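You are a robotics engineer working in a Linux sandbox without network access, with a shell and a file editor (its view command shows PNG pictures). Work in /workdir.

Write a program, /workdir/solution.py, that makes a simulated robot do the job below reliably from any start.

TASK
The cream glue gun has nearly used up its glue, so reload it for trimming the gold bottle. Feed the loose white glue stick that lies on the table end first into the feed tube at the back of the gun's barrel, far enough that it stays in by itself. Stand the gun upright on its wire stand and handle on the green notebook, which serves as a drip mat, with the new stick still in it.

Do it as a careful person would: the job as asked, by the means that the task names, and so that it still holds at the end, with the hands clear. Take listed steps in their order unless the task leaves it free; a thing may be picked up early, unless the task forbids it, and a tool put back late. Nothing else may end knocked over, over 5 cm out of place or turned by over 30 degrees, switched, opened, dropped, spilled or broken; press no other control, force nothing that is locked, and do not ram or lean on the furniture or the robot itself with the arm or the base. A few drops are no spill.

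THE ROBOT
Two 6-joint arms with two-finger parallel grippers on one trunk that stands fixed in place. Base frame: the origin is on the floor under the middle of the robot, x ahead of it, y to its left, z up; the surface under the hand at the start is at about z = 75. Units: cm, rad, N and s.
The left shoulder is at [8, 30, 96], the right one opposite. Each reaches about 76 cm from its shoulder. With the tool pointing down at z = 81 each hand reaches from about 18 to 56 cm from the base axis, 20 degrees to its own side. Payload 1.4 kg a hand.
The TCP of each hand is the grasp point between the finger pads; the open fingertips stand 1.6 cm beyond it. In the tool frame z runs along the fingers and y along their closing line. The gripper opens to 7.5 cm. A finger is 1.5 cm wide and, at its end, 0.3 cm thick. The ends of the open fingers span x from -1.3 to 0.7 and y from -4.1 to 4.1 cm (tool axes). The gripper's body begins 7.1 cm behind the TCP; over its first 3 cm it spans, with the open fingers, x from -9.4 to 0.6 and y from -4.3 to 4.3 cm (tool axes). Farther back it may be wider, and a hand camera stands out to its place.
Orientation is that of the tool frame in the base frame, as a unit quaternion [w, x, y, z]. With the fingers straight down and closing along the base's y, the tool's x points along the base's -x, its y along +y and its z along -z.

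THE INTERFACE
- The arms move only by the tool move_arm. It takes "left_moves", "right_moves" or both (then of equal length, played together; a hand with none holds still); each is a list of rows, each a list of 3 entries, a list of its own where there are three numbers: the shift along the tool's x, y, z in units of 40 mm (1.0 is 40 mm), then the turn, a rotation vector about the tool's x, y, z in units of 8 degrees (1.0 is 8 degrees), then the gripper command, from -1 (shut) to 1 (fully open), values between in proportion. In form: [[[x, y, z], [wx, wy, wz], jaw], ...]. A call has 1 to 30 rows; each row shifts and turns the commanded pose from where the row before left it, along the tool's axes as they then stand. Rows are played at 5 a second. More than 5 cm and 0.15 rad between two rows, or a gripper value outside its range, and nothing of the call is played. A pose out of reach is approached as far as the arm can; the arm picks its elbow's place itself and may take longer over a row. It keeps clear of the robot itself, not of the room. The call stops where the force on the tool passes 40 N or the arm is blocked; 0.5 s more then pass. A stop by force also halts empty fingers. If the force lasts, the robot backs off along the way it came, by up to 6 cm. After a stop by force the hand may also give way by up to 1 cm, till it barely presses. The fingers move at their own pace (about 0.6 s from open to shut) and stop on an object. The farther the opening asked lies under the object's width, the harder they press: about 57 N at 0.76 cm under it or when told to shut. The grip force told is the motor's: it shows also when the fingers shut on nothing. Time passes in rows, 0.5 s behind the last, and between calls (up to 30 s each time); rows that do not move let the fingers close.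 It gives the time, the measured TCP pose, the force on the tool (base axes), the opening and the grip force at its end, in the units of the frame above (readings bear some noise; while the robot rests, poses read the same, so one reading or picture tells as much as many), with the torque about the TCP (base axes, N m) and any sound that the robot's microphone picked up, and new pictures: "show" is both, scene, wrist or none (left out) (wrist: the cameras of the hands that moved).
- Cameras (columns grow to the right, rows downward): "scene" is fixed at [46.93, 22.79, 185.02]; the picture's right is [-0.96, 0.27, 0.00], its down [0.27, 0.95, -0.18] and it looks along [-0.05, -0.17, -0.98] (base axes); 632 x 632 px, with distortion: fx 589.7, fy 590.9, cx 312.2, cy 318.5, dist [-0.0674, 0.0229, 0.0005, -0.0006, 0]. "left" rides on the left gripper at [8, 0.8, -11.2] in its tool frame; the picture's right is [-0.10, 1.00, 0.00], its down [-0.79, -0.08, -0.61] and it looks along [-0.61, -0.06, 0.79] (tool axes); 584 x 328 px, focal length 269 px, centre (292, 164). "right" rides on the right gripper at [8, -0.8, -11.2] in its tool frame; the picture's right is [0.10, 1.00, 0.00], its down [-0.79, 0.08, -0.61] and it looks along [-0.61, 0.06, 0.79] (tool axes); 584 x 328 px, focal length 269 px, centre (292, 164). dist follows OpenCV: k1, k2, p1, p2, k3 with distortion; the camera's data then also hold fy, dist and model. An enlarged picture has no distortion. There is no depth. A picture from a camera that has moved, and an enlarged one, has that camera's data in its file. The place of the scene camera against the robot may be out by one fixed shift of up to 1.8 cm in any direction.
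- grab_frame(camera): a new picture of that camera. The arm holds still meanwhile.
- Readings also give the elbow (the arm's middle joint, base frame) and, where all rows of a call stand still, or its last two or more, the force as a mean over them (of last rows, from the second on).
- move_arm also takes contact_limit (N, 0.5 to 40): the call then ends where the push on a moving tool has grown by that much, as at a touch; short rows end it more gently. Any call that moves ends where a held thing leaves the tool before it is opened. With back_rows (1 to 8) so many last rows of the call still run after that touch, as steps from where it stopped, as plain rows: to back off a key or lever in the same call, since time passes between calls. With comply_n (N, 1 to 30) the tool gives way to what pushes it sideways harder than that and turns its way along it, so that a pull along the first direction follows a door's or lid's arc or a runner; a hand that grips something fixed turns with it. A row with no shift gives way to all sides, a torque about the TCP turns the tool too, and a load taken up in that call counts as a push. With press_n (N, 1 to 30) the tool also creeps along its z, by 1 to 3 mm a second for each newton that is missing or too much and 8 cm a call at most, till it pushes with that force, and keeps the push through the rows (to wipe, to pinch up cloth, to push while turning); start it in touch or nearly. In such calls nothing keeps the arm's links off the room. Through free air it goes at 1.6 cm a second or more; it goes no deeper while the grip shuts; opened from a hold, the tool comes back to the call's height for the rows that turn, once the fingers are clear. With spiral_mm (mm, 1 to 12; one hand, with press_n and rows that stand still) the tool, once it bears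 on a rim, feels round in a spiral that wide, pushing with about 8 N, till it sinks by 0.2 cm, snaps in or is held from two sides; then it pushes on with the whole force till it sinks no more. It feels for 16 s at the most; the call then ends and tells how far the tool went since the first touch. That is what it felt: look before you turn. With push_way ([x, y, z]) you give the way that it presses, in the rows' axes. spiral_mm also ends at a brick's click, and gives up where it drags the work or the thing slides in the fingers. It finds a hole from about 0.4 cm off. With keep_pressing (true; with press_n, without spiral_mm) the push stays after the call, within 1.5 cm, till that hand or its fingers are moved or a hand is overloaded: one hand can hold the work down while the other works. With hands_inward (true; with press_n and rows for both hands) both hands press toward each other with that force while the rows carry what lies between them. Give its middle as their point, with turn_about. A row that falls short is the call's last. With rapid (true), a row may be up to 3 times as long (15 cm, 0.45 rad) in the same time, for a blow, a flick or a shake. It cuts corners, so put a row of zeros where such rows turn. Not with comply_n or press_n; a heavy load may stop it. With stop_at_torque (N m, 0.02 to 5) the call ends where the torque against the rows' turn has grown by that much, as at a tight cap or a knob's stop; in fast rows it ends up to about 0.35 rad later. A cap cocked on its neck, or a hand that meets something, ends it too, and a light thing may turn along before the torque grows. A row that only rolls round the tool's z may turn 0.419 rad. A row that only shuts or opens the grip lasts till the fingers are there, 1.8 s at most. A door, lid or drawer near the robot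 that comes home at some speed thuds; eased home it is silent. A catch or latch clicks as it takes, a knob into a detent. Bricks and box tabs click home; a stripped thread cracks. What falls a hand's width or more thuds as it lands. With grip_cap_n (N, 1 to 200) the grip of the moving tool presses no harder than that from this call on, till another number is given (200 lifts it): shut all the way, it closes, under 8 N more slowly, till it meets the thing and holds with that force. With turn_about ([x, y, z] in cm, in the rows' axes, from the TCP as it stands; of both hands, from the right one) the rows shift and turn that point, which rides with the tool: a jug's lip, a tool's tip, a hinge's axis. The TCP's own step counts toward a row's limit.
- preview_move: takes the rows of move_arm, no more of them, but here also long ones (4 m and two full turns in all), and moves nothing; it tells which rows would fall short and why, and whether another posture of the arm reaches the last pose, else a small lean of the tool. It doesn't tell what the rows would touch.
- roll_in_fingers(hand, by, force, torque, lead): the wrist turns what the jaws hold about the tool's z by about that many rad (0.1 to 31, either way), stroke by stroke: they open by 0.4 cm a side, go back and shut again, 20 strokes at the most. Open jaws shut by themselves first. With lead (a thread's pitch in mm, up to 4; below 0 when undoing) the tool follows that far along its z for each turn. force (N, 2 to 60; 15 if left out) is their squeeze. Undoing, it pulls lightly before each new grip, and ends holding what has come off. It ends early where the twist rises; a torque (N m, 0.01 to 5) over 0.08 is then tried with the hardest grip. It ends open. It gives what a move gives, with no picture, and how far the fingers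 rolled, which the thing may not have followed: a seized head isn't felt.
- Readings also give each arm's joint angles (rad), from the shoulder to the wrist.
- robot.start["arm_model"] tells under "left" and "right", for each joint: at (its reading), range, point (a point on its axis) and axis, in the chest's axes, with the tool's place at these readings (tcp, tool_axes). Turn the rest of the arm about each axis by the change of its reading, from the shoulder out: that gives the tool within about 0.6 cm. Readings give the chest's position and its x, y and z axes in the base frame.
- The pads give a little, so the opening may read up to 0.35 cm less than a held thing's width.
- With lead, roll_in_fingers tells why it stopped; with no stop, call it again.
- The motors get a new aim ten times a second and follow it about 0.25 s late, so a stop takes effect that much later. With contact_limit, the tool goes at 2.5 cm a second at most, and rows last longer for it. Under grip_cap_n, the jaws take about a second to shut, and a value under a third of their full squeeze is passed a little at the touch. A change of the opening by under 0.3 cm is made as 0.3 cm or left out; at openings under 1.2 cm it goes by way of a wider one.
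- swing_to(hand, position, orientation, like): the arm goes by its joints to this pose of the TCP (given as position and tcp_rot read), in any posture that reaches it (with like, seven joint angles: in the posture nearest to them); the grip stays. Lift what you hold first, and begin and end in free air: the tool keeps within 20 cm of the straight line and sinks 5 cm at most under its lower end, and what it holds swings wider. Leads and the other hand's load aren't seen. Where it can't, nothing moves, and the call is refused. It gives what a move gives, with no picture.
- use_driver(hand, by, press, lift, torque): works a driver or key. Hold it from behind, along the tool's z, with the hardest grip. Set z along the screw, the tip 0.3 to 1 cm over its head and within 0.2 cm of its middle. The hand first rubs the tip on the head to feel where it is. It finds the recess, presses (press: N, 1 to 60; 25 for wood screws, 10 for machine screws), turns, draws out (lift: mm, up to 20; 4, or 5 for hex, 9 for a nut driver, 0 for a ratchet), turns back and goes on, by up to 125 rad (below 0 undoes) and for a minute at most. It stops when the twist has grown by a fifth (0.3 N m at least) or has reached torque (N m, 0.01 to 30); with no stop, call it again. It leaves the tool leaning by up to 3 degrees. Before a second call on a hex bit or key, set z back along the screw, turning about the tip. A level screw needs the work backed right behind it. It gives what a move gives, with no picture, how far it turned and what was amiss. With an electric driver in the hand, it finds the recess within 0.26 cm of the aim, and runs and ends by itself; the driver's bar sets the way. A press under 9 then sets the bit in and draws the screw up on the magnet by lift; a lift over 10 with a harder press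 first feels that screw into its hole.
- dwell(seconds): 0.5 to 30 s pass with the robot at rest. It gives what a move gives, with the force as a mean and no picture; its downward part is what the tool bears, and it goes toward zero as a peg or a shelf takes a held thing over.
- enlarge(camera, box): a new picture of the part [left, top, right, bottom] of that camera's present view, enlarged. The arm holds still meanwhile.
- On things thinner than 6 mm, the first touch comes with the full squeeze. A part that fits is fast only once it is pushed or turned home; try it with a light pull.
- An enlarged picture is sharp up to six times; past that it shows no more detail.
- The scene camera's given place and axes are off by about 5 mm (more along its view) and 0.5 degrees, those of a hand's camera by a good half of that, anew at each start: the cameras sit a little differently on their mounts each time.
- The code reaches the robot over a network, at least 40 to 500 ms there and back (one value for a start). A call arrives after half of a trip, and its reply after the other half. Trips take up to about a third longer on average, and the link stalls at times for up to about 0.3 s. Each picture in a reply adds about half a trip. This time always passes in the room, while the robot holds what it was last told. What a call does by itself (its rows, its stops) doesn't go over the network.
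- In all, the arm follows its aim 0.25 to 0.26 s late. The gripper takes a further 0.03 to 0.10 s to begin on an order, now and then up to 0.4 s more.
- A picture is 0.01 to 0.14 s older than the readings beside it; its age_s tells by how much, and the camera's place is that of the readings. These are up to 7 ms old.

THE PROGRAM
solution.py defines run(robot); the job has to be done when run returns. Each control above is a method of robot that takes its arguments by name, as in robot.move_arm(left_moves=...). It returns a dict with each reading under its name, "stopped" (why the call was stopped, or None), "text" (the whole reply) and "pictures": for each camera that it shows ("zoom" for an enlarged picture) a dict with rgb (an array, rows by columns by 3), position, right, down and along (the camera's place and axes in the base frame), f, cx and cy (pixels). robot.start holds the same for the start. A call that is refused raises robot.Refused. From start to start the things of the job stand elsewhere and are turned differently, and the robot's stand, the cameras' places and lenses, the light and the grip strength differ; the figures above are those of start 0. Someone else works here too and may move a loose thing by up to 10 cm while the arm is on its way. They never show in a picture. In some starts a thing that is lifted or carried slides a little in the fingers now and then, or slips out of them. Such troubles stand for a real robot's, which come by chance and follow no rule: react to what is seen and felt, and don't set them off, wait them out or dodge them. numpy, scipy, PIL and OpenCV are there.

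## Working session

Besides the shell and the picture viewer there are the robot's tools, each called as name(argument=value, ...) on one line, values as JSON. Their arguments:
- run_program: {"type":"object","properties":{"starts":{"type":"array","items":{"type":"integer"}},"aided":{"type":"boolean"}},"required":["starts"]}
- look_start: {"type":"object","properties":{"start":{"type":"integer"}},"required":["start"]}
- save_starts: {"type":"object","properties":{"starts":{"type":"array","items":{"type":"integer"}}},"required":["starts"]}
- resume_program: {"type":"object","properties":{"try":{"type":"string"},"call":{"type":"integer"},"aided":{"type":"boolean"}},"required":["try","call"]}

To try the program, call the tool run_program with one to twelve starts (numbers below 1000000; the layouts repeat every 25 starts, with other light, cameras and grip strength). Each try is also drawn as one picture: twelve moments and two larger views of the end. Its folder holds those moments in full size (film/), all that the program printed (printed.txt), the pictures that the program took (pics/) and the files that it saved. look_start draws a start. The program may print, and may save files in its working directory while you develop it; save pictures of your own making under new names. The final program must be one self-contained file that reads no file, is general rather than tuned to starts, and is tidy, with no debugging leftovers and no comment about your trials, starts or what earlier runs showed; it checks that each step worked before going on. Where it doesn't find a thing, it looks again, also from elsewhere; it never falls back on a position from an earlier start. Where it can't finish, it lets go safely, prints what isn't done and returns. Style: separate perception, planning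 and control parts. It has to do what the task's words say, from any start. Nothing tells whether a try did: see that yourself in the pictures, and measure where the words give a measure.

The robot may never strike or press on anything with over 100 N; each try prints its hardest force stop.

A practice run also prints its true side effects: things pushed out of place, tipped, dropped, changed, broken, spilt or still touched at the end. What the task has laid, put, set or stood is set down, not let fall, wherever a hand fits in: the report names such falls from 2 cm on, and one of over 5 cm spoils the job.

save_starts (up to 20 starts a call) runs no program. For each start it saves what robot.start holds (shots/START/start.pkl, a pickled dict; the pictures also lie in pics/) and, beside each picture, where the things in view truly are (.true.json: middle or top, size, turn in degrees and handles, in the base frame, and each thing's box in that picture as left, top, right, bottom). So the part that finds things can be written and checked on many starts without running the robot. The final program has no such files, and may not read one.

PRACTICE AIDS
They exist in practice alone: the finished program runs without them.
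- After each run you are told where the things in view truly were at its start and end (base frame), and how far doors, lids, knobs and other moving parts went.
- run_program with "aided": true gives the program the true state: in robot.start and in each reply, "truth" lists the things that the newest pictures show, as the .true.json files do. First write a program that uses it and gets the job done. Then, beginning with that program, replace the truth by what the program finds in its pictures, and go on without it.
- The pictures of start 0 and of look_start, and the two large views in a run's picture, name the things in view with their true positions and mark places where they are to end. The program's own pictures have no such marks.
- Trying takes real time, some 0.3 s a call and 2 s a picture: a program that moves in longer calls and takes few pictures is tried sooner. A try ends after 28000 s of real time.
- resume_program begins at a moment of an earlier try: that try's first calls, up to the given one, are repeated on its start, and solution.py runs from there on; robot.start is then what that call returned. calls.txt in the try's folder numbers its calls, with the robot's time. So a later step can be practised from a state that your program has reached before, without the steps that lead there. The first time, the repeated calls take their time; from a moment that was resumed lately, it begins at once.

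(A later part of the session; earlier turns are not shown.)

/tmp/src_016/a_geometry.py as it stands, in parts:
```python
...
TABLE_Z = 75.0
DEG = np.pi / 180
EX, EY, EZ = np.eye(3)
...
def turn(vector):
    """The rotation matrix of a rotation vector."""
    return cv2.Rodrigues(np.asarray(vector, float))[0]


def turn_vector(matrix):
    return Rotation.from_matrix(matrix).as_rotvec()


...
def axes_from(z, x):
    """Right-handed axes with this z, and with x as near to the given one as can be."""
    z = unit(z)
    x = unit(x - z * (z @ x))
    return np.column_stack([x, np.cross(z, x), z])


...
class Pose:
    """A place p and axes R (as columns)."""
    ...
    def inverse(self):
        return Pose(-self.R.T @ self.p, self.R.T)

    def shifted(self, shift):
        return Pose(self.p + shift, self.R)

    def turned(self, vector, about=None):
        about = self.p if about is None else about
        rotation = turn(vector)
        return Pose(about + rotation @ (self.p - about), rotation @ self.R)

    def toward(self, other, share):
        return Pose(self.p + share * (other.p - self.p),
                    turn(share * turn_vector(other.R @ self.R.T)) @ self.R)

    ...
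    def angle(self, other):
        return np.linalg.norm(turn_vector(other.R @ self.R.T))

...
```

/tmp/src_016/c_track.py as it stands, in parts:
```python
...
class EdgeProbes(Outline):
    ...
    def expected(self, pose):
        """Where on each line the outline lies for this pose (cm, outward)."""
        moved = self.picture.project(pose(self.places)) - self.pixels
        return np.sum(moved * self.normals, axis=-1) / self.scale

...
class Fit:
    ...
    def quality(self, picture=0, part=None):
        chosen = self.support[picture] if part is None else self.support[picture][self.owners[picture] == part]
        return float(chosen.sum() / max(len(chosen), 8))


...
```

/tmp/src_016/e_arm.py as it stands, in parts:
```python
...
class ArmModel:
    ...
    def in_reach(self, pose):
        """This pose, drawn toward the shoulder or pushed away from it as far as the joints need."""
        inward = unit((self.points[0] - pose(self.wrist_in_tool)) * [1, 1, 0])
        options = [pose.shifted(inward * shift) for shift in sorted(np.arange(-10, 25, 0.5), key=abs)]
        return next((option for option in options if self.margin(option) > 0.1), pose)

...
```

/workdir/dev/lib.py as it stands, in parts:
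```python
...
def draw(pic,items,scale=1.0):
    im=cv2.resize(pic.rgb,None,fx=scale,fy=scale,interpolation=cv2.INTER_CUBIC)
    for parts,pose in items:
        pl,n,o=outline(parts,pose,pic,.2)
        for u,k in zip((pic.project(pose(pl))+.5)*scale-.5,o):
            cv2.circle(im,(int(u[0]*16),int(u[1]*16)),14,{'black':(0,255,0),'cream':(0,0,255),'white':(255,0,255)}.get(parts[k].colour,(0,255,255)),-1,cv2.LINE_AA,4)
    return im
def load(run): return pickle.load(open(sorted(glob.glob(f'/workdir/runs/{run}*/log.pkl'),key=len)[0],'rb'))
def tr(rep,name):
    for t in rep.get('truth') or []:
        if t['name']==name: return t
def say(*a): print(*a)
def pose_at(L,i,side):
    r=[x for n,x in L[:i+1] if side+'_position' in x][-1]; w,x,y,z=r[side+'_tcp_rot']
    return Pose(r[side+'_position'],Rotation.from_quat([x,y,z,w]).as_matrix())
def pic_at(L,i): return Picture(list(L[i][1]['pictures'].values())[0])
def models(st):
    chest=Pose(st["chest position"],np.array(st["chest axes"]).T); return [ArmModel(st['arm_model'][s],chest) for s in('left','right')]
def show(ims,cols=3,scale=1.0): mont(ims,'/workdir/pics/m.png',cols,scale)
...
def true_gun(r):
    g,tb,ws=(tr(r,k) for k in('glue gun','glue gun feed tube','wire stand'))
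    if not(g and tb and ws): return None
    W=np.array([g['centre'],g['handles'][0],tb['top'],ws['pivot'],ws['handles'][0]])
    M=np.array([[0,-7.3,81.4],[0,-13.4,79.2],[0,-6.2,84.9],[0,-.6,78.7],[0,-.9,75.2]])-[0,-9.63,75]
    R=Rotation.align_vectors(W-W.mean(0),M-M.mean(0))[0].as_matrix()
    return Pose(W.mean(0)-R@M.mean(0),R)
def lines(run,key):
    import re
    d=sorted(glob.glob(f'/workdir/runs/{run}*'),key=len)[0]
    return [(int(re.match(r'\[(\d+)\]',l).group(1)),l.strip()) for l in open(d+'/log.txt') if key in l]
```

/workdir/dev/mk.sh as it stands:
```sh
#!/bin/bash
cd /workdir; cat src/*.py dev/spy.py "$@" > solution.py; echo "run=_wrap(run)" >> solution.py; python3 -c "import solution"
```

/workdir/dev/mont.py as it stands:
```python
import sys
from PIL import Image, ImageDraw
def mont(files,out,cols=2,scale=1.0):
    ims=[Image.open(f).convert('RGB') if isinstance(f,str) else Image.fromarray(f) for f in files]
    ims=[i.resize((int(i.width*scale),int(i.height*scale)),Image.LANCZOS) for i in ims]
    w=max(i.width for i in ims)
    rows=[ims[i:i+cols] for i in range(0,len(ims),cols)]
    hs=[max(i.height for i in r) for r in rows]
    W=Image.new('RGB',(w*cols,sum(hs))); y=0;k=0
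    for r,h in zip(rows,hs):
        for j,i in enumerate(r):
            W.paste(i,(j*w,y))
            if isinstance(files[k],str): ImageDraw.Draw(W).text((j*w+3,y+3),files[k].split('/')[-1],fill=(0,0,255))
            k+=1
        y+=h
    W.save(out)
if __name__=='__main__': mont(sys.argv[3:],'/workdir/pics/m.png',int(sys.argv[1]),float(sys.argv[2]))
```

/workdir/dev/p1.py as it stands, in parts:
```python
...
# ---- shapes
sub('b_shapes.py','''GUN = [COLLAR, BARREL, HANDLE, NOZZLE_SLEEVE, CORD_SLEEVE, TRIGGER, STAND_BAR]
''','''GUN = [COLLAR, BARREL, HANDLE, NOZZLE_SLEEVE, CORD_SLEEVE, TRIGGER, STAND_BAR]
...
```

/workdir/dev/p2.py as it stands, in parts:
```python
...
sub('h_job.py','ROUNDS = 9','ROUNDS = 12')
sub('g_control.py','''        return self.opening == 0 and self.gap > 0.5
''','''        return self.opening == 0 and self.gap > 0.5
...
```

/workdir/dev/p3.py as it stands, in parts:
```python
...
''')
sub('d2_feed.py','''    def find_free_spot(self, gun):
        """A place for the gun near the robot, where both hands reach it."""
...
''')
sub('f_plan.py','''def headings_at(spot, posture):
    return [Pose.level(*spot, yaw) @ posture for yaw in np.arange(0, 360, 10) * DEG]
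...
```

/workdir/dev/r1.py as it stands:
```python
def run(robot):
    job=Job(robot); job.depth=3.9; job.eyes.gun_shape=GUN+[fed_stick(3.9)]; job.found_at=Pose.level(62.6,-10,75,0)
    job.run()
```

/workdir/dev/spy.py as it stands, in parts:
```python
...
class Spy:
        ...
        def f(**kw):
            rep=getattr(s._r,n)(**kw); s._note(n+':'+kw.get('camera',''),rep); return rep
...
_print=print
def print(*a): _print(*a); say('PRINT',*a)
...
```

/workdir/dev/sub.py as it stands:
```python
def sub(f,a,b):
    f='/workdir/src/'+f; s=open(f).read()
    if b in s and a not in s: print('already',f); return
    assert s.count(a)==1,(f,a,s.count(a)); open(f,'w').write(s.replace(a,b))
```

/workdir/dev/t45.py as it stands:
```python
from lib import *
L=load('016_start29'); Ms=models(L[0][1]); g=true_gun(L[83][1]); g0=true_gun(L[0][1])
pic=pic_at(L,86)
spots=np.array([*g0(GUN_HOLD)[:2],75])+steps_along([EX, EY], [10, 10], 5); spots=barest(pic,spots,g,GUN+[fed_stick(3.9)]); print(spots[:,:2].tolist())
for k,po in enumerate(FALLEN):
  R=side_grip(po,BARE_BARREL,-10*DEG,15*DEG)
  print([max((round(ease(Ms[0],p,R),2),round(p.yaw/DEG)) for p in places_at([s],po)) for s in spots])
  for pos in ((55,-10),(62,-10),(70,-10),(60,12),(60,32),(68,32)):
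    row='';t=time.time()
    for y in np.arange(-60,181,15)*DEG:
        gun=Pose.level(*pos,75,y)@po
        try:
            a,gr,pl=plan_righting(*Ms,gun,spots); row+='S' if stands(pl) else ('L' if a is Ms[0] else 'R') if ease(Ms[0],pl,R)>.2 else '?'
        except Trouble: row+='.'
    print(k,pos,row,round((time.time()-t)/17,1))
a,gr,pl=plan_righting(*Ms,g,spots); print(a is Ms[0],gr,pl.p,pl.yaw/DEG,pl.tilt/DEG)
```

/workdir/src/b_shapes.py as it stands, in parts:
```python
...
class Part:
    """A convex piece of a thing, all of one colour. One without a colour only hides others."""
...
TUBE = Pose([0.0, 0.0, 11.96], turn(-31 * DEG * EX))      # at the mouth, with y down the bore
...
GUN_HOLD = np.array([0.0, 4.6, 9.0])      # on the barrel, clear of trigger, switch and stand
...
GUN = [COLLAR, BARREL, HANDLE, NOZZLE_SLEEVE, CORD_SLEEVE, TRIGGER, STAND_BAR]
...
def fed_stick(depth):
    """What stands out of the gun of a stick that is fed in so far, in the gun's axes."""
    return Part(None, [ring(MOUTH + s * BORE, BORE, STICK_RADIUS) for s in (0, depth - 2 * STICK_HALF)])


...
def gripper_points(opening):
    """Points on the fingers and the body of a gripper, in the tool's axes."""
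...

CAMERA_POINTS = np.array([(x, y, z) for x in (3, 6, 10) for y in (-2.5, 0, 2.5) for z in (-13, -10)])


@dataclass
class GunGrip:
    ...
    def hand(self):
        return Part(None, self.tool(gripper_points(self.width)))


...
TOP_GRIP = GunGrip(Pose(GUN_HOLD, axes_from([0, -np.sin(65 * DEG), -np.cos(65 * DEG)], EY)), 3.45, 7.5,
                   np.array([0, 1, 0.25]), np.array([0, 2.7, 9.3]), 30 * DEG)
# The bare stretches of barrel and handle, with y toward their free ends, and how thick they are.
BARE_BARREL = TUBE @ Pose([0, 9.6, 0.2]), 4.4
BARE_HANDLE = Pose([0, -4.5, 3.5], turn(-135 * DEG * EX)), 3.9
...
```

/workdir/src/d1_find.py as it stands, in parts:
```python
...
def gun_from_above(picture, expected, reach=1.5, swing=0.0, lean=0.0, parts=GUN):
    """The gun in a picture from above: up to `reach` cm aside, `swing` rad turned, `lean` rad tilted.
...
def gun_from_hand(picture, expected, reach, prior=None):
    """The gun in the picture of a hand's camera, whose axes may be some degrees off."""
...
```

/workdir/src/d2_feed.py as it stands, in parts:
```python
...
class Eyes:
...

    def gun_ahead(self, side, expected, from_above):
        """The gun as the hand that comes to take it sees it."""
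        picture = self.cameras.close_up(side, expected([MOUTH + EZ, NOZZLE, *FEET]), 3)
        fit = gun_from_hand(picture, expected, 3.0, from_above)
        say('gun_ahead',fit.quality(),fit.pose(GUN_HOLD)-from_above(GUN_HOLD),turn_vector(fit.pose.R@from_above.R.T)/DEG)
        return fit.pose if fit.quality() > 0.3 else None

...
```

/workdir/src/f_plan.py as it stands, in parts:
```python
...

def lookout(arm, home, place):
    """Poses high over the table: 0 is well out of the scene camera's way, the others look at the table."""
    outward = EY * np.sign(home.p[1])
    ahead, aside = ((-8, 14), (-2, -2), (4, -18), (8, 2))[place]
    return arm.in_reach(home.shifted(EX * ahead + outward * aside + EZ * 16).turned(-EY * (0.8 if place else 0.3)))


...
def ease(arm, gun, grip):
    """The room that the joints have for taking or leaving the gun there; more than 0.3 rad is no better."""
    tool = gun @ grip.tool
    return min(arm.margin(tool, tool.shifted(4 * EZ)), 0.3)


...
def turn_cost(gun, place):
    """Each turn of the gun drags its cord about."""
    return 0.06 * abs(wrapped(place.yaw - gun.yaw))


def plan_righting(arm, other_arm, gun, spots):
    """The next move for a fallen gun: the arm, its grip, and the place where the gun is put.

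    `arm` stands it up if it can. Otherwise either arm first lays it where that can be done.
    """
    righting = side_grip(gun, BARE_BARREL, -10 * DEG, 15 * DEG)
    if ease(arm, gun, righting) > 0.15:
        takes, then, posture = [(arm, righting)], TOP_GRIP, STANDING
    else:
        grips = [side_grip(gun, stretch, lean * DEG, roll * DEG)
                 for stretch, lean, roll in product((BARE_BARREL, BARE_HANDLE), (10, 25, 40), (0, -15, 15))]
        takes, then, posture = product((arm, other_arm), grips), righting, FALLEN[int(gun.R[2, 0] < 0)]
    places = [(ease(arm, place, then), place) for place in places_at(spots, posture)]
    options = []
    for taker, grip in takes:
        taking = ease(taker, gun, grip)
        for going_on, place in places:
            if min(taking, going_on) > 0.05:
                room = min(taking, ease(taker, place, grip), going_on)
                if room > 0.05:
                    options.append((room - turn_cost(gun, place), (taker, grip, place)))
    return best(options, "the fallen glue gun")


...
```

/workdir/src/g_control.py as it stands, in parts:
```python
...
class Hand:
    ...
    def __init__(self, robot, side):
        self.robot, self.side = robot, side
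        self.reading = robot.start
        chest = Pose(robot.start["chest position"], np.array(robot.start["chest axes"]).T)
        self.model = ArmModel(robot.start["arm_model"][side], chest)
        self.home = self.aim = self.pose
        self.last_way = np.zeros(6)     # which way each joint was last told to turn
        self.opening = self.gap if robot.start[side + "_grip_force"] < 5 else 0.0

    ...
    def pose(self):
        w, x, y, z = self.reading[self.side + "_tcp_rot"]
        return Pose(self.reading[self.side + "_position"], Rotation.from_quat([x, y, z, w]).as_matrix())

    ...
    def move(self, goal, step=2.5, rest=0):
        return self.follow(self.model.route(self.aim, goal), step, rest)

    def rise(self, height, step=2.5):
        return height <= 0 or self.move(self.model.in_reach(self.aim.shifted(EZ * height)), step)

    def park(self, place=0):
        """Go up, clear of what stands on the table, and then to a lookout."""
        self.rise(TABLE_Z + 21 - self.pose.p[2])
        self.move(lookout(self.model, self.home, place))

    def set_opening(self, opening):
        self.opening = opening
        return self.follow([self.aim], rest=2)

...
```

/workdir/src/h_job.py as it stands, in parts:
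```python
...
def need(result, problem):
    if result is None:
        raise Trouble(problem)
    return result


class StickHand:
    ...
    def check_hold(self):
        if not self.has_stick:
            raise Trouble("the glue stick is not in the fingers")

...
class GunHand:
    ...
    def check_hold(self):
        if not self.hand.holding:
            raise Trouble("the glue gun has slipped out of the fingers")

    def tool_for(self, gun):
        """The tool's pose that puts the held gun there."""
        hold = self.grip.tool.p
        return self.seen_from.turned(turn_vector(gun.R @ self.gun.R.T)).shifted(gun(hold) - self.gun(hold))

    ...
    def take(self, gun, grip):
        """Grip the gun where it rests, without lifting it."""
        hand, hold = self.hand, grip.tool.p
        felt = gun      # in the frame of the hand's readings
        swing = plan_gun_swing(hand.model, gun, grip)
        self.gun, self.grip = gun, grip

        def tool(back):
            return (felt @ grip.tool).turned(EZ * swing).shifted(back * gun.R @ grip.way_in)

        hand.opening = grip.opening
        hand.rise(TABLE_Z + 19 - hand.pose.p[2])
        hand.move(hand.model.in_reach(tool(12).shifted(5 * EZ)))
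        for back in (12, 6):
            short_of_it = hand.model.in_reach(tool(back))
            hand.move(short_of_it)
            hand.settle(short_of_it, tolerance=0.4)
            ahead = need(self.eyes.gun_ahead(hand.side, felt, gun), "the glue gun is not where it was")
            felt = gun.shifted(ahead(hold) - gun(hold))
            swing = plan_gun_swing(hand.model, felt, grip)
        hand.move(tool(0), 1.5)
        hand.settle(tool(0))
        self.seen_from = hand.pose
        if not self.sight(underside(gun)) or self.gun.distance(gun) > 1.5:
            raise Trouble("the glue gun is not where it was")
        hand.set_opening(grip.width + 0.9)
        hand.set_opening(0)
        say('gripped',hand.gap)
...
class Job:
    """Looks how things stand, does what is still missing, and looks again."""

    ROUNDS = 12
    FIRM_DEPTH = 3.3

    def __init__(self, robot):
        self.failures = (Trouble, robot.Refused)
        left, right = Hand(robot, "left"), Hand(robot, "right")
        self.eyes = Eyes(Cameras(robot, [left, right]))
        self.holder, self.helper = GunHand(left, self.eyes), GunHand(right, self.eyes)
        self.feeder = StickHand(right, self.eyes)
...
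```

```bash
cd /workdir/dev; cat > p4.py <<'E'
from sub import sub
sub('f_plan.py','''        for going_on, place in places:
            if min(taking, going_on) > 0.05:
                room = min(taking, ease(taker, place, grip), going_on)
                if room > 0.05:
                    options.append((room - turn_cost(gun, place), (taker, grip, place)))
''','''        for going_on, place in places if taking > 0.1 else []:
            room = min(taking, ease(taker, place, grip))
            if room > 0.1:
                options.append((room + max(going_on, 0) - turn_cost(gun, place), (taker, grip, place)))
''')
E
python3 p4.py; python3 t45.py | sed 's/np.float64//g' | cut -c1-100; cd ..; dev/mk.sh dev/r1.py
```

```text
[[52.0, -15.030000000000001], [52.0, -10.030000000000001], [52.0, -5.030000000000001], [52.0, -0.030
[((0.02), -30), (0.3, -10), ((0.3), 20), (0.3, 30)]
0 (55, -10) RRRSLLLLLLLLL???? 1.1
0 (62, -10) RRRR..LLLL??????? 0.5
0 (70, -10) ?........??????.. 0.2
0 (60, 12) ??..SSSSLLLLLLLL? 0.6
0 (60, 32) ???..SSSSSLLLLLLL 0.6
0 (68, 32) ??...SSLLLLLLLLL? 0.3
[((0.04), 130), (0.3, 120), (0.3, 120), (0.3, 120)]
1 (55, -10) ???LLLLLLLLRSRRRR 1.1
1 (62, -10) ??????RLLLRRRRRRR 0.6
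1 (70, -10) ?????...RRRRRR... 0.3
1 (60, 12) ???LLLLLLLLSSSS.. 0.6
1 (60, 32) ???LLLLLLLLSSSSS. 0.7
1 (68, 32) ?????LLLLLLLLLSS. 0.4
True GunGrip(tool=<lib.Pose object at 0x7f2b13eed1f0>, width=4.4, opening=6.4, way_in=array([0.95, 0
```

resume_program(try="016_start29", call=85, aided=true)

```text
start 29: the program ran to its end; ended at 349 s after 135 calls; force stops 0; side effects: glue gun is still touched; picture: runs/017_start29/film.png
truly, at the start (base frame, cm): glue stick middle [55.0, -27.0, 75.5], turned 0.0 degrees; glue gun feed tube top [62.0, -6.2, 84.9], turned 0.0 degrees; glue gun middle [62.0, -7.3, 81.4], turned -90.0 degrees; notebook middle [65.1, 27.7, 75.6], turned -46.0 degrees; heat switch middle [60.3, -9.5, 82.0], slid to 0.0 (shut 0.0, open 0.6); glue gun trigger middle [62.0, -8.4, 79.4], slid to -0.0 (shut 0.0, open 1.4); wooden gift tag middle [69.5, -39.0, 75.1], turned -78.0 degrees; red satin ribbon middle [75.0, -26.6, 75.2], its own corners [[63.4, -25.2, 75.0], [63.7, -28.9, 75.0], [86.4, -27.5, 75.7], [86.4, -24.2, 75.1]], 100% lying open; wire stand middle [62.0, -0.8, 76.0], turned to -0.0 degrees (shut 0.0, open 62.0); box lid middle [72.5, -51.0, 80.2], turned -84.0 degrees; gold rhinestone strip middle [76.4, -20.9, 75.1], its own corners [[65.1, -21.8, 75.1], [65.3, -23.2, 75.1], [87.9, -20.7, 75.1], [87.7, -19.2, 75.1]], 100% lying open; gift box middle [72.5, -51.0, 77.6], turned -84.0 degrees; silver rhinestone strip middle [75.2, 8.0, 75.1], its own corners [[64.6, 11.7, 75.1], [64.2, 10.2, 75.1], [86.1, 5.1, 75.1], [86.5, 6.6, 75.1]], 100% lying open; gold rosette middle [82.5, -31.0, 75.4], turned -80.0 degrees
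truly, at the end (base frame, cm): glue stick middle [69.1, 28.2, 91.9], turned 152.0 degrees; glue gun feed tube top [64.9, 27.0, 89.3], turned 106.0 degrees; glue gun middle [65.9, 27.3, 85.8], turned 16.0 degrees; notebook middle [65.1, 27.7, 75.6], turned -46.0 degrees; glue gun trigger middle [67.1, 27.6, 83.9], slid to -0.0 (shut 0.0, open 1.4); wire stand middle [59.7, 25.5, 80.5], turned to 0.1 degrees (shut 0.0, open 62.0); silver rhinestone strip middle [75.2, 8.0, 75.1], its own corners [[64.6, 11.7, 75.1], [64.2, 10.2, 75.1], [86.0, 5.1, 75.1], [86.4, 6.5, 75.1]], 100% lying open; gold bottle middle [89.8, 17.8, 78.2], turned -90.0 degrees; paint dish middle [82.0, 52.0, 76.7], turned -90.0 degrees; gold paint lid middle [95.0, 50.0, 81.7], turned -102.0 degrees; gold paint jar middle [95.0, 50.0, 78.5], turned -102.0 degrees; silver gem middle [103.8, 36.5, 75.6], turned 2.0 degrees; gem dish middle [105.8, 35.7, 76.0], turned -90.0 degrees; green gem middle [105.2, 38.2, 75.6], turned -67.0 degrees; purple gem middle [106.0, 35.9, 75.6], turned -21.0 degrees; pink gem middle [107.0, 34.1, 75.6], turned 25.0 degrees
truly, parts that move: heat switch slides from 0 (shut) to 6 (open) mm: 0 at the start, 0 to 0 on the way, -0 at the end; glue gun trigger slides from 0 (shut) to 14 (open) mm: -0 at the start, -0 to -0 on the way, -0 at the end; wire stand turns from 0 (shut) to 62 (open) degrees: -0 at the start, -0 to 0.8 on the way, 0.1 at the end
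Trouble: the glue gun has slipped out of the fingers.
Trouble: the glue gun has slipped out of the fingers.
Traceback (most recent call last):
  File "solution.py", line 1768, in run
    try: fn(Spy(robot))
         ~~^^^^^^^^^^^^
  File "solution.py", line 1775, in run
    job.run()
    ~~~~~~~^^
  File "solution.py", line 1639, in run
    if self.work():
       ~~~~~~~~~^^
  File "solution.py", line 1669, in work
    self.stand_gun()
    ~~~~~~~~~~~~~~^^
  File "solution.py", line 1714, in stand_gun
    holder.hover(stand)
    ^^^^^^^^^^^^
AttributeError: 'GunHand' object has no attribute 'hover'. Did you mean: 'lower'?
```

```bash
cd /workdir; sed -i '/            holder.hover(stand)/d' src/h_job.py; cut -c1-190 runs/017_start29/log.txt | head -90
```

```text
[5] gun_at 0.56 0.66
[6] righting True [0.6  8.33 7.19] [-0.95 -0.28 -0.13] [59.06 -0.6  77.2 ] 20.0 93.0
[10] gun_ahead 0.5 [-0.69 -0.79  1.07] [-2.66 -1.25  4.26]
[13] gun_ahead 0.51 [-0.88 -0.59  0.79] [-3.09 -0.93  4.16]
[16] held_gun 0.54 [52.61 -9.14 76.6 ] 18.92 87.08 [57.18  2.17] ([51.9, -8.6, 77.0], 19.0, 93)
[18] gripped 4.93
[19] held_gun 0.55 [52.66 -9.18 76.58] 18.76 86.75 [57.15  2.52] ([52.0, -8.6, 77.0], 18.0, 93)
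[21] held_gun 0.54 [52.5  -9.14 77.14] 16.57 92.54 [57.23 -0.99] ([51.8, -8.7, 77.2], 16.0, 96)
[22] STOPPED stopped in row 5 (left hand): the held thing left the tool; the commanded pose is now the measured one
[22] lifted 4.93 0.0 ([50.3, -6.8, 77.0], 22.0, 93)
[22] PRINT Trouble: the glue gun has slipped out of the fingers.
[23] TEXT right hand out of reach, approached as far as the arm can: row 5 (row 5: joint 4 at its end (1 is at the shoulder); short by 1.8 cm and 0.017 rad)
[28] TEXT left hand out of reach, approached as far as the arm can: row 22 (row 22: joint 4 at its end (1 is at the shoulder); short by 2.6 cm and 0.07 rad)
[30] gun_at 0.57 0.74
[31] righting True [0.6  8.33 7.19] [-0.95 -0.28 -0.13] [59.06 -0.6  77.2 ] 20.0 93.0
[35] gun_ahead 0.51 [-0.74 -0.73  1.02] [-2.02 -1.21  4.22]
[38] gun_ahead 0.51 [-0.71 -0.57  0.84] [-2.67 -1.1   4.29]
[42] held_gun 0.53 [51.01 -7.31 76.55] 22.57 86.02 [57.11  2.27] ([50.3, -6.8, 77.0], 22.0, 93)
[44] gripped 4.93
[45] held_gun 0.52 [51.06 -7.34 76.59] 22.19 86.32 [57.14  2.1 ] ([50.4, -6.8, 77.0], 22.0, 93)
[47] held_gun 0.52 [51.02 -7.37 77.01] 19.16 91.24 [57.28  0.26] ([50.3, -6.9, 77.2], 19.0, 95)
[48] STOPPED stopped in row 5 (left hand): the held thing left the tool; the commanded pose is now the measured one
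[48] lifted 4.93 0.0 ([48.9, -5.3, 77.0], 18.0, 93)
[48] PRINT Trouble: the glue gun has slipped out of the fingers.
[49] TEXT right hand out of reach, approached as far as the arm can: row 1 (row 1: joint 4 at its end (1 is at the shoulder); short by 1.7 cm and 0.017 rad)
[54] TEXT left hand out of reach, approached as far as the arm can: row 21 (row 21: joint 4 at its end (1 is at the shoulder); short by 2.3 cm and 0.052 rad)
[56] gun_at 0.57 0.69
[57] righting True [0.6  8.33 7.19] [-0.95  0.02 -0.31] [ 54.96 -15.82  75.  ] 80.0 0.0
[63] gun_ahead 0.49 [-1.01 -1.08  0.12] [-1.95 -3.04  4.79]
[66] gun_ahead 0.51 [-0.95 -0.29  0.05] [-4.35 -1.41  4.62]
[69] held_gun 0.54 [49.52 -5.71 76.71] 18.13 89.18 [57.26  1.88] ([48.9, -5.3, 77.0], 18.0, 93)
[71] gripped 4.83
[72] held_gun 0.53 [49.03 -6.04 76.72] 14.67 88.7 [57.24  2.22] ([48.4, -5.6, 77.0], 14.0, 94)
[74] held_gun 0.54 [48.84 -6.09 76.96] 14.36 91.57 [57.27  0.37] ([48.2, -5.6, 77.3], 14.0, 98)
[75] lifted 4.83 4.83 ([47.3, -4.6, 82.9], 14.0, 96)
[79] held_gun 0.73 [ 51.52 -14.3   88.97] 85.2 16.16 [15.13  5.04] ([51.3, -14.4, 87.3], 85.0, 16)
[82] held_gun 0.78 [ 52.86 -15.72  84.75] 80.64 1.64 [-1.49  0.7 ] ([52.6, -15.8, 83.0], 81.0, 2)
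[83] lower [ 0.01 -0.05  2.82] [-1.61  1.38  0.38] ([52.4, -15.5, 82.5], 79.0, 0)
[84] lower [ 0.   -0.07  2.4 ] [-19.3    8.43   0.89] ([52.4, -15.5, 82.1], 79.0, 0)
[85] lower [ 0.09 -0.05  1.71] [-21.57  10.72   2.64] ([52.5, -15.4, 81.4], 80.0, 0)
[86] lower [0.04 0.02 1.65] [-14.61   7.37   0.54] ([52.4, -15.4, 81.4], 80.0, 0)
[87] lower [ 0.14 -0.04  1.55] [-27.21  10.84  -0.59] ([52.5, -15.5, 81.4], 79.0, 0)
[88] lower [ 0.27 -0.1   1.58] [-27.12  10.72  -1.8 ] ([52.6, -15.6, 81.5], 79.0, 1)
[89] lower [ 0.18 -0.12  1.53] [-20.8    7.66  -3.61] ([52.6, -15.6, 81.6], 79.0, 2)
[90] held_gun 0.74 [ 53.21 -15.97  81.58] 78.81 1.81 [-1.48 -1.03] ([52.6, -15.6, 81.6], 79.0, 2)
[96] TEXT left hand out of reach, approached as far as the arm can: row 29 (row 29: joint 4 at its end (1 is at the shoulder); short by 1.3 cm and 0.017 rad)
[98] gun_at 0.71 0.93
[99] stick_depth 1.0 4.05 4.0
[101] book_at 0.46 [65.58 27.43 76.3 ] 134.3 0.99
[101] final -34.59 -35.41
[106] gun_ahead 0.5 [-0.88 -0.81  0.95] [-5.98  1.47  0.8 ]
[109] gun_ahead 0.5 [ 1.02 -1.6  -0.07] [-2.85  3.89  1.28]
[112] held_gun 0.75 [ 53.17 -16.15  81.41] 78.88 0.47 [-0.43 -0.19] ([52.6, -15.7, 81.4], 78.0, 0)
[114] gripped 3.26
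[115] held_gun 0.61 [ 53.12 -16.94  81.41] 78.78 5.66 [5.64 0.29] ([52.5, -16.4, 81.5], 78.0, 6)
[117] held_gun 0.73 [ 53.17 -16.36  81.47] 78.61 0.72 [ 0.72 -0.01] ([52.6, -15.9, 81.4], 78.0, 1)
[119] book_at 0.47 [65.58 27.43 76.3 ] 134.3 0.99
[120] lifted 3.26 3.26 ([51.4, -14.9, 86.1], 77.0, 6)
[120] stand [68.65 28.33 76.3 ] 106.3 2.26 0.76
[124] held_gun 0.3 [61.77 28.75 89.29] 112.11 12.5 [-1.32 12.33] ([64.0, 26.2, 89.6], 105.0, 5)
[128] held_gun 0.45 [66.61 26.28 86.37] 106.61 1.75 [-1.64 -0.62] ([65.9, 26.4, 86.2], 106.0, 1)
[131] held_gun 0.48 [66.24 27.8  86.12] 103.01 2.67 [2.46 1.03] ([65.7, 27.6, 85.9], 105.0, 1)
[134] held_gun 0.5 [66.59 27.68 86.11] 109.21 1.9 [-1.83 -0.52] ([65.9, 27.7, 85.9], 109.0, 2)
[135] PRINT Traceback (most recent call last):
  File "solution.py", line 1768, in run
    try: fn(Spy(robot))
         ~~^^^^^^^^^^^^
  File "solution.py", line 1775, in run
    job.run()
    ~~~~~~~^^
  File "solution.py", line 1639, in run
    if self.work():
       ~~~~~~~~~^^
  File "solution.py", line 1669, in work
    self.stand_gun()
    ~~~~~~~~~~~~~~^^
  File "solution.py", line 1714, in stand_gun
    holder.hover(stand)
    ^^^^^^^^^^^^
AttributeError: 'GunHand' object has no attribute 'hover'. Did you mean: 'lower'?
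```

View /workdir/runs/017_start29/film.png

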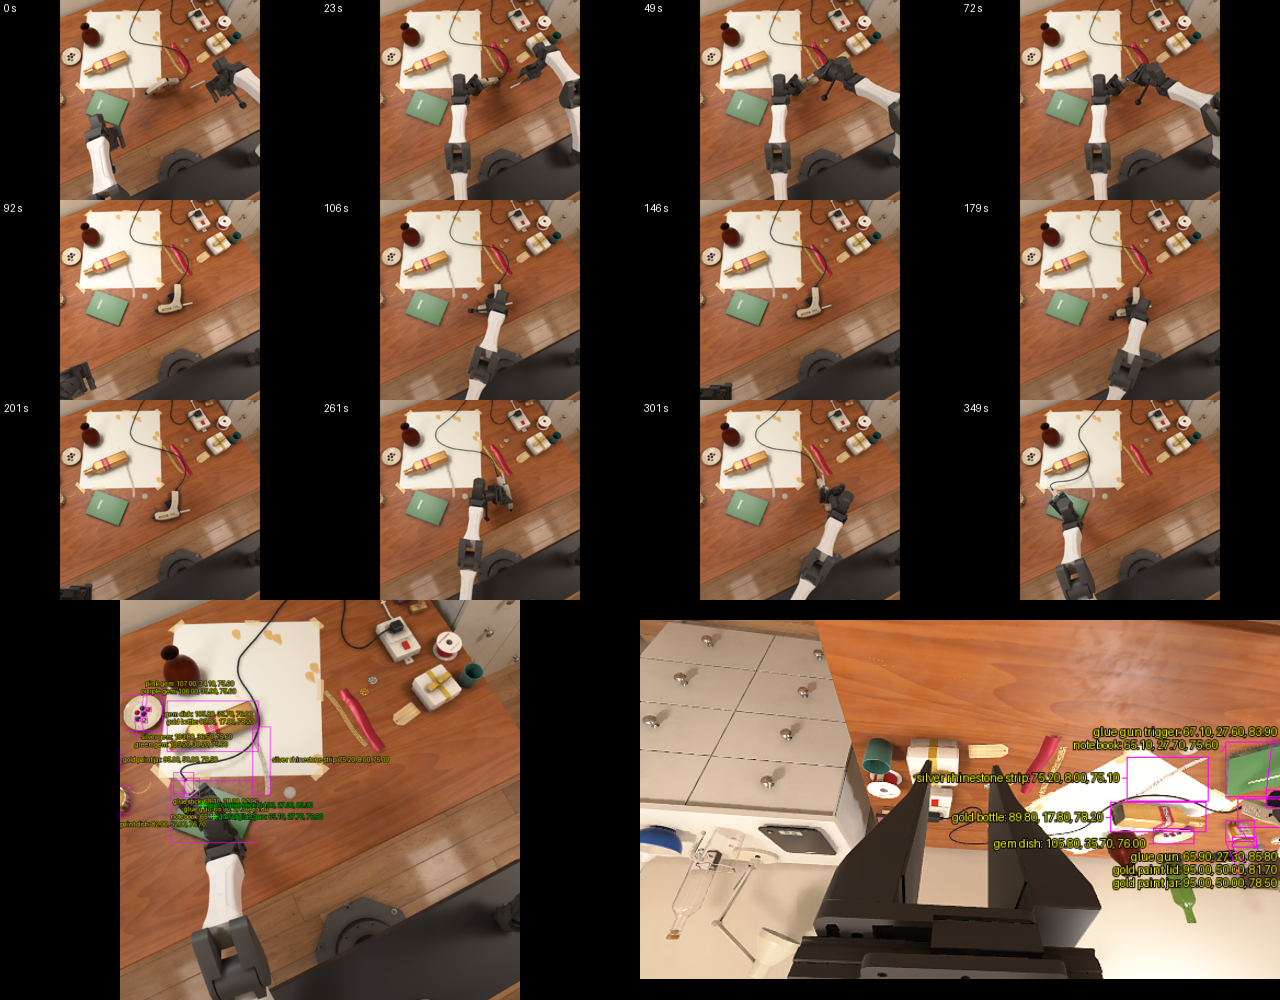

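```bash
cd /workdir/dev; cat > t47.py <<'E'
from lib import *
L=load('017_start29'); ims=[]
def tg(i):
    while true_gun(L[i][1]) is None: i-=1
    return true_gun(L[i][1])
for i in (13,66,106,109):
    pic=pic_at(L,i); g=tg(i); f=gun_from_hand(pic,g,3.0,g); print(i,f.quality(),f.pose(GUN_HOLD)-g(GUN_HOLD),turn_vector(f.pose.R@g.R.T)/DEG); ims.append(draw(pic,[(GUN,f.pose)]))
for i in (18,44,71,114):
    P=pose_at(L,i,'left'); g=tg(i); print(i,(g@TUBE).inverse()(P.p),g.inverse()(P.p))
for i in (124,134):
    pic=pic_at(L,i); g=tg(i); parts=GUN+[fed_stick(3.9),TOP_GRIP.hand]; f=gun_from_above(pic,g,3,0,3.9*DEG,parts); print(i,f.quality(),f.pose.angle(g)/DEG); ims.append(cv2.resize(draw(pic,[(parts,f.pose)]),(584,584)))
show(ims,2)
E
python3 t47.py
```

```text
13 0.5096538184224025 [-0.31 -0.92  0.73] [-2.96 -1.58  4.17]
66 0.5042966846565438 [-0.41 -0.57 -0.01] [-4.28 -1.98  4.38]
106 0.4859110756117557 [-0.33 -1.2   0.95] [-6.21  1.48  0.71]
109 0.4950001964959361 [ 1.5  -1.96 -0.09] [-2.83  4.17  1.29]
18 [1.19 8.72 0.43] [1.19 7.69 7.84]
44 [1.21 8.69 0.52] [1.21 7.72 7.93]
71 [0.34 9.12 0.55] [0.34 8.1  7.73]
114 [-0.53  3.82 -1.39] [-0.53  2.56  8.8 ]
124 0.24653682894279708 3.210469175760268
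134 0.4961338733135951 0.3166543951277577
```

View /workdir/pics/m.png

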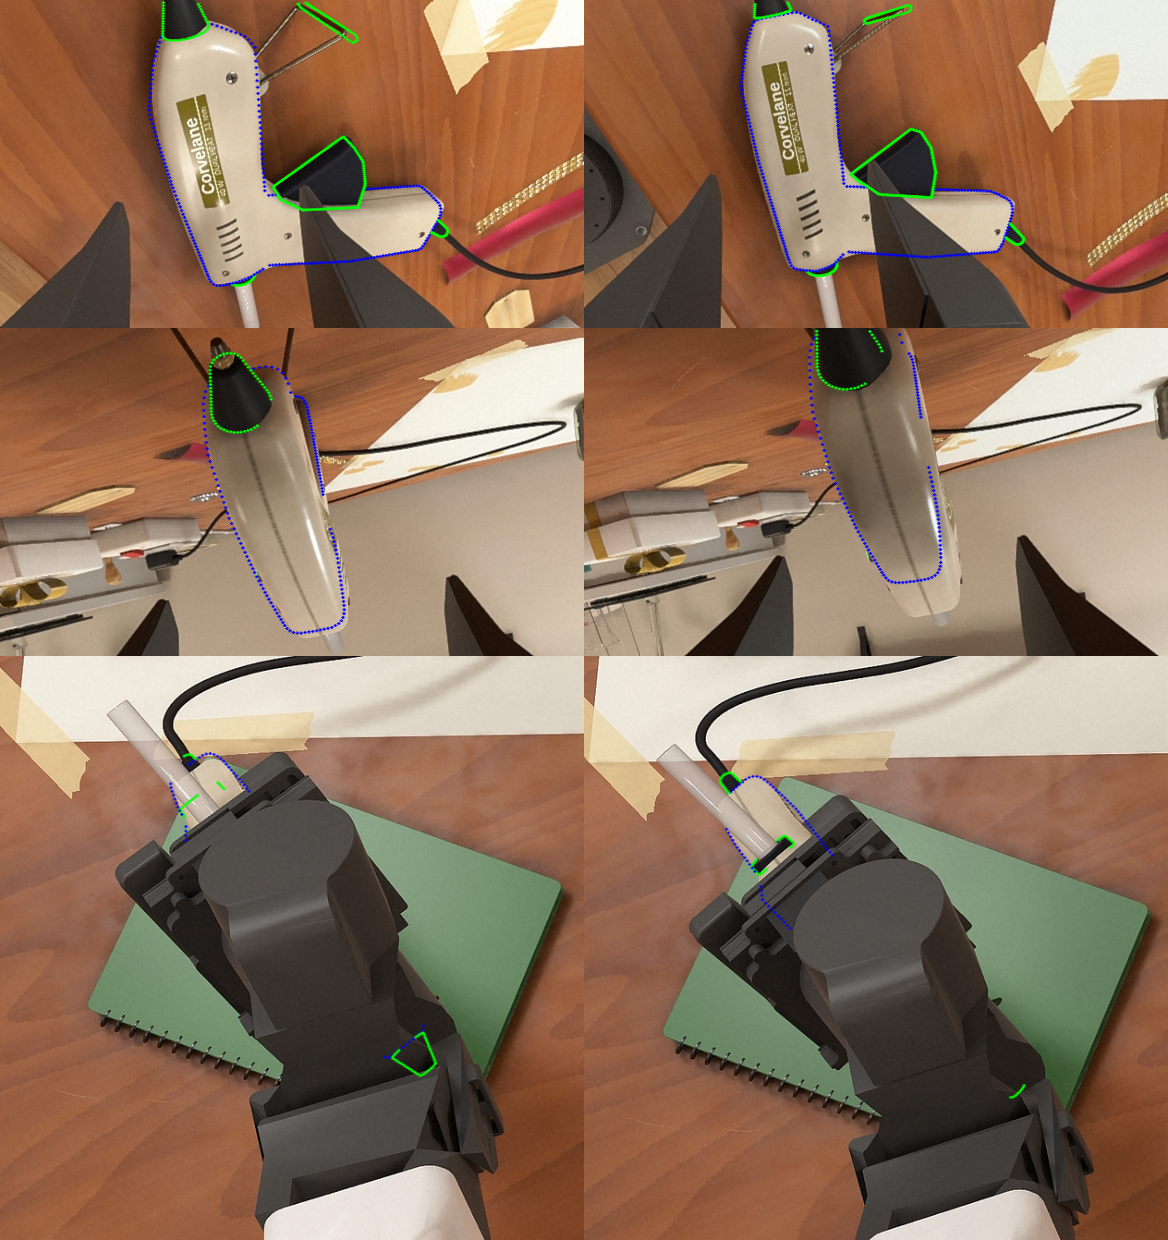

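```bash
cd /workdir/dev; cat > t48.py <<'E'
from lib import *
import os
ims=[]
for d in sorted(glob.glob('../runs/01[56]*')):
    run=os.path.basename(d); ls=lines(run,'gun_ahead')[:2]; print(run,' | '.join(l.split('gun_ahead')[1] for i,l in ls))
    if run in('016_start25','016_start29','016_start33','015_start9'):
        L=load(run); g=true_gun(L[0][1])
        for i,l in ls:
            pic=pic_at(L,i); f=gun_from_hand(pic,g,3.0,g); ims.append(draw(pic,[(GUN,f.pose)]))
show(ims,2,0.9)
E
python3 t48.py
```

```text
015_start1  0.56 [-1.18  1.26  0.63] [ 0.09 -1.27 -1.45] |  0.61 [-1.21  1.09  0.47] [ 1.21 -0.8  -2.  ]
015_start10  0.53 [0.58 0.34 0.41] [-0.29  2.98 -0.84] |  0.58 [ 0.57  0.22 -0.05] [ 1.82  2.62 -1.05]
015_start11  0.58 [ 0.49 -0.32  1.1 ] [-1.72 -0.78 -0.95] |  0.59 [ 0.21 -0.74  0.39] [ 2.74 -0.56 -2.59]
015_start12  0.54 [ 0.95 -0.02 -0.36] [ 0.52  3.03 -0.12] |  0.63 [ 0.91 -0.42 -0.8 ] [3.91 1.01 0.2 ]
015_start3  0.53 [ 0.42 -0.13 -0.47] [1.54 1.52 1.4 ] |  0.53 [ 0.11 -0.32 -0.14] [1.36 0.93 0.03]
015_start8  0.58 [0.78 1.05 0.48] [ 0.03 -0.59 -1.98] |  0.6 [0.72 1.01 0.11] [ 1.55 -1.07 -2.31]
015_start9  0.54 [-0.5   0.21  0.45] [ 1.09 -3.62  0.52] |  0.6 [-0.65  0.07  0.64] [ 0.69 -3.75  0.53]
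016_start25  0.55 [0.44 0.96 0.28] [-1.33  1.32 -1.46] |  0.56 [ 0.56  0.72 -0.08] [-0.39  0.15 -0.27]
016_start26  0.54 [-1.93  1.08  0.17] [ 0.29 -2.04 -1.47] |  0.6 [-2.04  0.88  0.12] [ 1.39 -1.19 -2.8 ]
016_start27  0.54 [-0.63 -0.66  0.06] [ 0.38 -4.47 -1.59] |  0.64 [-0.72 -1.24  0.24] [ 2.55 -4.34 -1.79]
016_start28  0.51 [-0.97  0.28 -0.51] [2.42 1.7  0.61] |  0.61 [-1.08 -0.29 -0.61] [3.64 0.19 0.77]
016_start29  0.5 [-1.34  0.34  1.65] [-1.97  0.57  0.61] |  0.54 [-1.44  0.27  1.14] [0.04 2.09 0.19]
016_start30  0.55 [-1.15  0.27  0.32] [1.34 3.7  1.67] |  0.61 [-1.18  0.58  0.56] [-0.36  4.75  2.1 ]
016_start31  0.53 [-0.74 -0.7  -0.79] [ 1.91 -1.56 -1.58] |  0.5 [-0.56 -0.93 -0.53] [ 1.31 -1.58 -1.41]
016_start32  0.53 [-1.08 -1.03  0.04] [-0.05 -3.08 -0.96] |  0.63 [-1.13 -1.26  0.11] [ 1.45 -2.06 -2.04]
016_start33  0.57 [-0.71 -0.26  0.86] [-1.18 -0.7  -1.9 ] |  0.6 [-0.73 -0.43  0.36] [ 0.9  -0.25 -2.79]
016_start34  0.52 [-0.02 -0.28  0.67] [ 0.6  -3.32  0.45] |  0.57 [ 0.11 -0.71  0.6 ] [ 2.13 -2.52  1.54]
016_start35  0.55 [-0.24 -0.82  0.54] [-0.62  1.62 -0.23] |  0.57 [-0.34 -0.88 -0.09] [ 1.76  1.91 -1.23]
016_start36  0.56 [ 0.66 -0.88  0.73] [-0.23 -1.05 -1.37] |  0.6 [ 0.52 -1.02  0.38] [ 1.72 -1.29 -1.82]
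```

```bash
cd /workdir/dev; cat > p5.py <<'E'
from sub import sub
sub('b_shapes.py','Pose([0, 9.6, 0.2]), 4.4','Pose([0, 9.6, 0.2]), 4.8')
sub('b_shapes.py','''for z in (-13, -10)])
''','''for z in (-13, -10)])
WRIST_POINTS = np.array([(x, y, -21) for x in (-10, 0) for y in (-3.5, 3.5)])
''')
sub('b_shapes.py','Part(None, self.tool(gripper_points(self.width)))','Part(None, [self.tool(gripper_points(self.width)), self.tool(WRIST_POINTS)])')
sub('h_job.py','''        for back in (12, 6):
''','''        for back, reach, trust in ((12, 3.0, 1.0), (7, 1.0, 0.6)):
''')
sub('h_job.py','''            ahead = need(self.eyes.gun_ahead(hand.side, felt, gun), "the glue gun is not where it was")
            felt = gun.shifted(ahead(hold) - gun(hold))
''','''            ahead = need(self.eyes.gun_ahead(hand.side, ahead, reach), "the glue gun is not where it was")
            felt = felt.shifted(trust * (ahead(hold) - felt(hold)))
''')
sub('h_job.py','''        felt = gun      # in the frame''','''        felt = ahead = gun      # in the frame''')
sub('d2_feed.py','def gun_ahead(self, side, expected, from_above):','def gun_ahead(self, side, expected, reach):')
sub('d2_feed.py','gun_from_hand(picture, expected, 3.0, from_above)','gun_from_hand(picture, expected, reach)')
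sub('d2_feed.py',"fit.pose(GUN_HOLD)-from_above(GUN_HOLD),turn_vector(fit.pose.R@from_above.R.T)/DEG","fit.pose(GUN_HOLD)-expected(GUN_HOLD),turn_vector(fit.pose.R@expected.R.T)/DEG")
sub('f_plan.py','''def lookout(arm, home, place):''','''def lookout(arm, place):''')
sub('f_plan.py','''    outward = EY * np.sign(home.p[1])
    ahead, aside = ((-8, 14), (-2, -2), (4, -18), (8, 2))[place]
    return arm.in_reach(home.shifted(EX * ahead + outward * aside + EZ * 16).turned(-EY * (0.8 if place else 0.3)))''','''    x, y = arm.points[0, :2]
    ahead, outward = ((24, 14), (30, -2), (36, -18), (40, 2))[place]
    tool = Pose([x + ahead, y + np.sign(y) * outward, TABLE_Z + 29.5], axes_from(-EZ, -EX))
    return arm.in_reach(tool.turned(-EY * (0.8 if place else 0.3)))''')
sub('g_control.py','self.home = self.aim = self.pose','self.aim = self.pose')
sub('g_control.py','lookout(self.model, self.home, place)','lookout(self.model, place)')
sub('h_job.py','ROUNDS = 12','ROUNDS = 16')
E
python3 p5.py; cat > t49.py <<'E'
from lib import *
L=load('017_start29'); g=true_gun(L[98][1]); print(models(L[0][1])[0].points[0])
a=gun_from_hand(pic_at(L,106),g,3.0); b=gun_from_hand(pic_at(L,109),a.pose,1.0); print(a.quality(),b.quality(),a.pose(GUN_HOLD)-g(GUN_HOLD),b.pose(GUN_HOLD)-g(GUN_HOLD))
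import os
for d in sorted(glob.glob('../runs/016*')):
    run=os.path.basename(d); ls=lines(run,'gun_ahead')[:2]; L=load(run); g=true_gun(L[0][1])
    a=gun_from_hand(pic_at(L,ls[0][0]),g,3.0); b=gun_from_hand(pic_at(L,ls[1][0]),a.pose,1.0); print(run,'%.2f %.2f'%(a.quality(),b.quality()),b.pose(GUN_HOLD)-a.pose(GUN_HOLD))
E
python3 t49.py
```

```text
[ 5.98 30.01 91.91]Traceback (most recent call last):
  File "/workdir/dev/t49.py", line 3, in <module>
    a=gun_from_hand(pic_at(L,106),g,3.0); b=gun_from_hand(pic_at(L,109),a.pose,1.0); print(a.quality(),b.quality(),a.pose(GUN_HOLD)-g(GUN_HOLD),b.pose(GUN_HOLD)-g(GUN_HOLD))
  File "/workdir/solution_all.py", line 605, in gun_from_hand
AttributeError: 'NoneType' object has no attribute 'shifted'
```

```bash
cd /workdir/dev; sed -i 's/((24, 14), (30, -2), (36, -18), (40, 2))/((26, 14), (32, -2), (38, -18), (42, 2))/' ../src/f_plan.py; cat >> lib.py <<'E'
def tg(L,i):
    while true_gun(L[i][1]) is None: i-=1
    return true_gun(L[i][1])
E
sed -i 's/g=true_gun(L\[98\]\[1\])/g=tg(L,106)/' t49.py; python3 t49.py
```

```text
[ 5.98 30.01 91.91]
0.4859110756117557 0.5396822789788209 [-0.33 -1.2   0.95] [-0.14 -1.06  0.69]
016_start25 0.55 0.57 [ 0.13 -0.15 -0.21]
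016_start26 0.54 0.57 [-0.13 -0.19  0.06]
016_start27 0.54 0.63 [-0.09 -0.61  0.31]
016_start28 0.50 0.62 [-0.14 -0.45 -0.2 ]
016_start29 0.50 0.54 [-0.12 -0.09 -0.36]
016_start30 0.56 0.61 [-0.03  0.28  0.23]
016_start31 0.53 0.49 [ 0.18 -0.26  0.04]
016_start32 0.53 0.63 [-0.04 -0.24  0.08]
016_start33 0.58 0.58 [-0.02 -0.19 -0.46]
016_start34 0.52 0.57 [-0.1  -0.21  0.05]
016_start35 0.55 0.54 [-0.1  -0.15 -0.61]
016_start36 0.55 0.60 [-0.14 -0.15 -0.36]
```

```bash
cd /workdir/dev; python3 -c "
from lib import *
L=load('015_start12'); print(tr(L[0][1],'notebook')['centre'],tr(L[0][1],'glue gun')['centre'])"
cat > faults.py <<'E'

# ---- development only: inject faults to exercise the recovery ----
BOOKS=[(54.6,34.2),(55.2,37.8),(45.8,27.0),(47.3,25.0),(65.1,27.7),(42.1,24.2),(60.3,31.1),(47.5,31.4),(56.6,24.5),(58.6,32.6),(56,29),(58.3,33.6)]
def once(cls,name,fn):
    old=getattr(cls,name)
    def new(self,*a,**k):
        setattr(cls,name,old); say('FAULT',name); return fn(self,old,*a,**k)
    setattr(cls,name,new)
def drop(hand): hand.set_opening(min(hand.gap+2.5,7.5)); hand.set_opening(0)
def f_mid(share,h):
    def fn(s,old,place):
        tool=s.tool_for(place); a=s.hand.aim
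        s.hand.move(s.hand.model.in_reach(Pose([*a.p[:2],tool.p[2]+22],a.R)),2)
        s.hand.move(s.hand.model.in_reach(s.hand.aim.toward(tool.shifted(22*EZ),share)),2)
        s.hand.move(s.hand.aim.shifted((h-22)*EZ),2); drop(s.hand); s.check_hold()
    once(GunHand,'carry_to',fn)
def topple(s,way):
    s.hand.rise(8,2); s.hand.move(s.hand.aim.turned(s.gun.R[:,1]*way*0.45)); drop(s.hand); s.check_hold()
def f_topple(way): once(GunHand,'lift',lambda s,old:topple(s,way))
def f_topple_first(way): once(GunHand,'take',lambda s,old,*a:(old(s,*a),topple(s,way)))
def f_stick_way():
    def fn(s,old,*a,**k): drop(s.hand); return old(s,*a,**k)
    once(FeedGauge,'measure',fn)
def f_stick_lift(): once(StickHand,'line_up',lambda s,old,*a:(drop(s.hand),old(s,*a))[1])
def f_stick_mouth(): once(StickHand,'enter',lambda s,old:(drop(s.hand),old(s))[1])
def f_short(d):
    def fn(s,old,*a):
        s.FEED_DEPTH=d; old(s,*a); del s.FEED_DEPTH
    once(StickHand,'push',fn)
def f_book(*d):
    def fn(s,old):
        once(Eyes,'find_book',lambda e,o:o(e).shifted([*d,0])); return old(s)
    once(Job,'stand_gun',fn)
def f_gun(*d): once(Eyes,'find_gun',lambda e,o:o(e).shifted([*d,0]))
def f_slide(when,along,pitch):
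    def fn(s,old,*a,**k):
        g=s if when=='first' else s.gauge
        g.held=g.held@Pose(EY*along,turn(EX*pitch*DEG)); return old(s,*a,**k)
    once(FeedGauge,'measure',fn) if when=='first' else once(StickHand,'enter',fn)
def run(robot):
    b=TRUTH['notebook']['centre']; k=int(np.argmin([np.hypot(b[0]-x,b[1]-y) for x,y in BOOKS]))
    _print('fault',PLAN[k]); exec(PLAN[k]); Job(robot).run()
E
cat > plan1.py <<'E'
PLAN={0:'f_mid(.5,22)',1:'f_topple(1)',2:'f_mid(1,9)',3:'f_topple_first(-1)',4:'f_short(2.0);f_book(6,-5)',5:'f_stick_way()',6:'f_topple(1)',7:'f_stick_mouth()',8:'f_gun(6,3);f_slide("first",1.2,12)',9:'f_gun(-2,-8);f_slide("late",0.6,6)',10:'f_topple(-1)',11:'f_mid(.9,22)'}
E
cd ..; dev/mk.sh dev/faults.py dev/plan1.py
```

```text
[49.0, 37.8, 75.6] [57.0, -7.3, 81.4]
```

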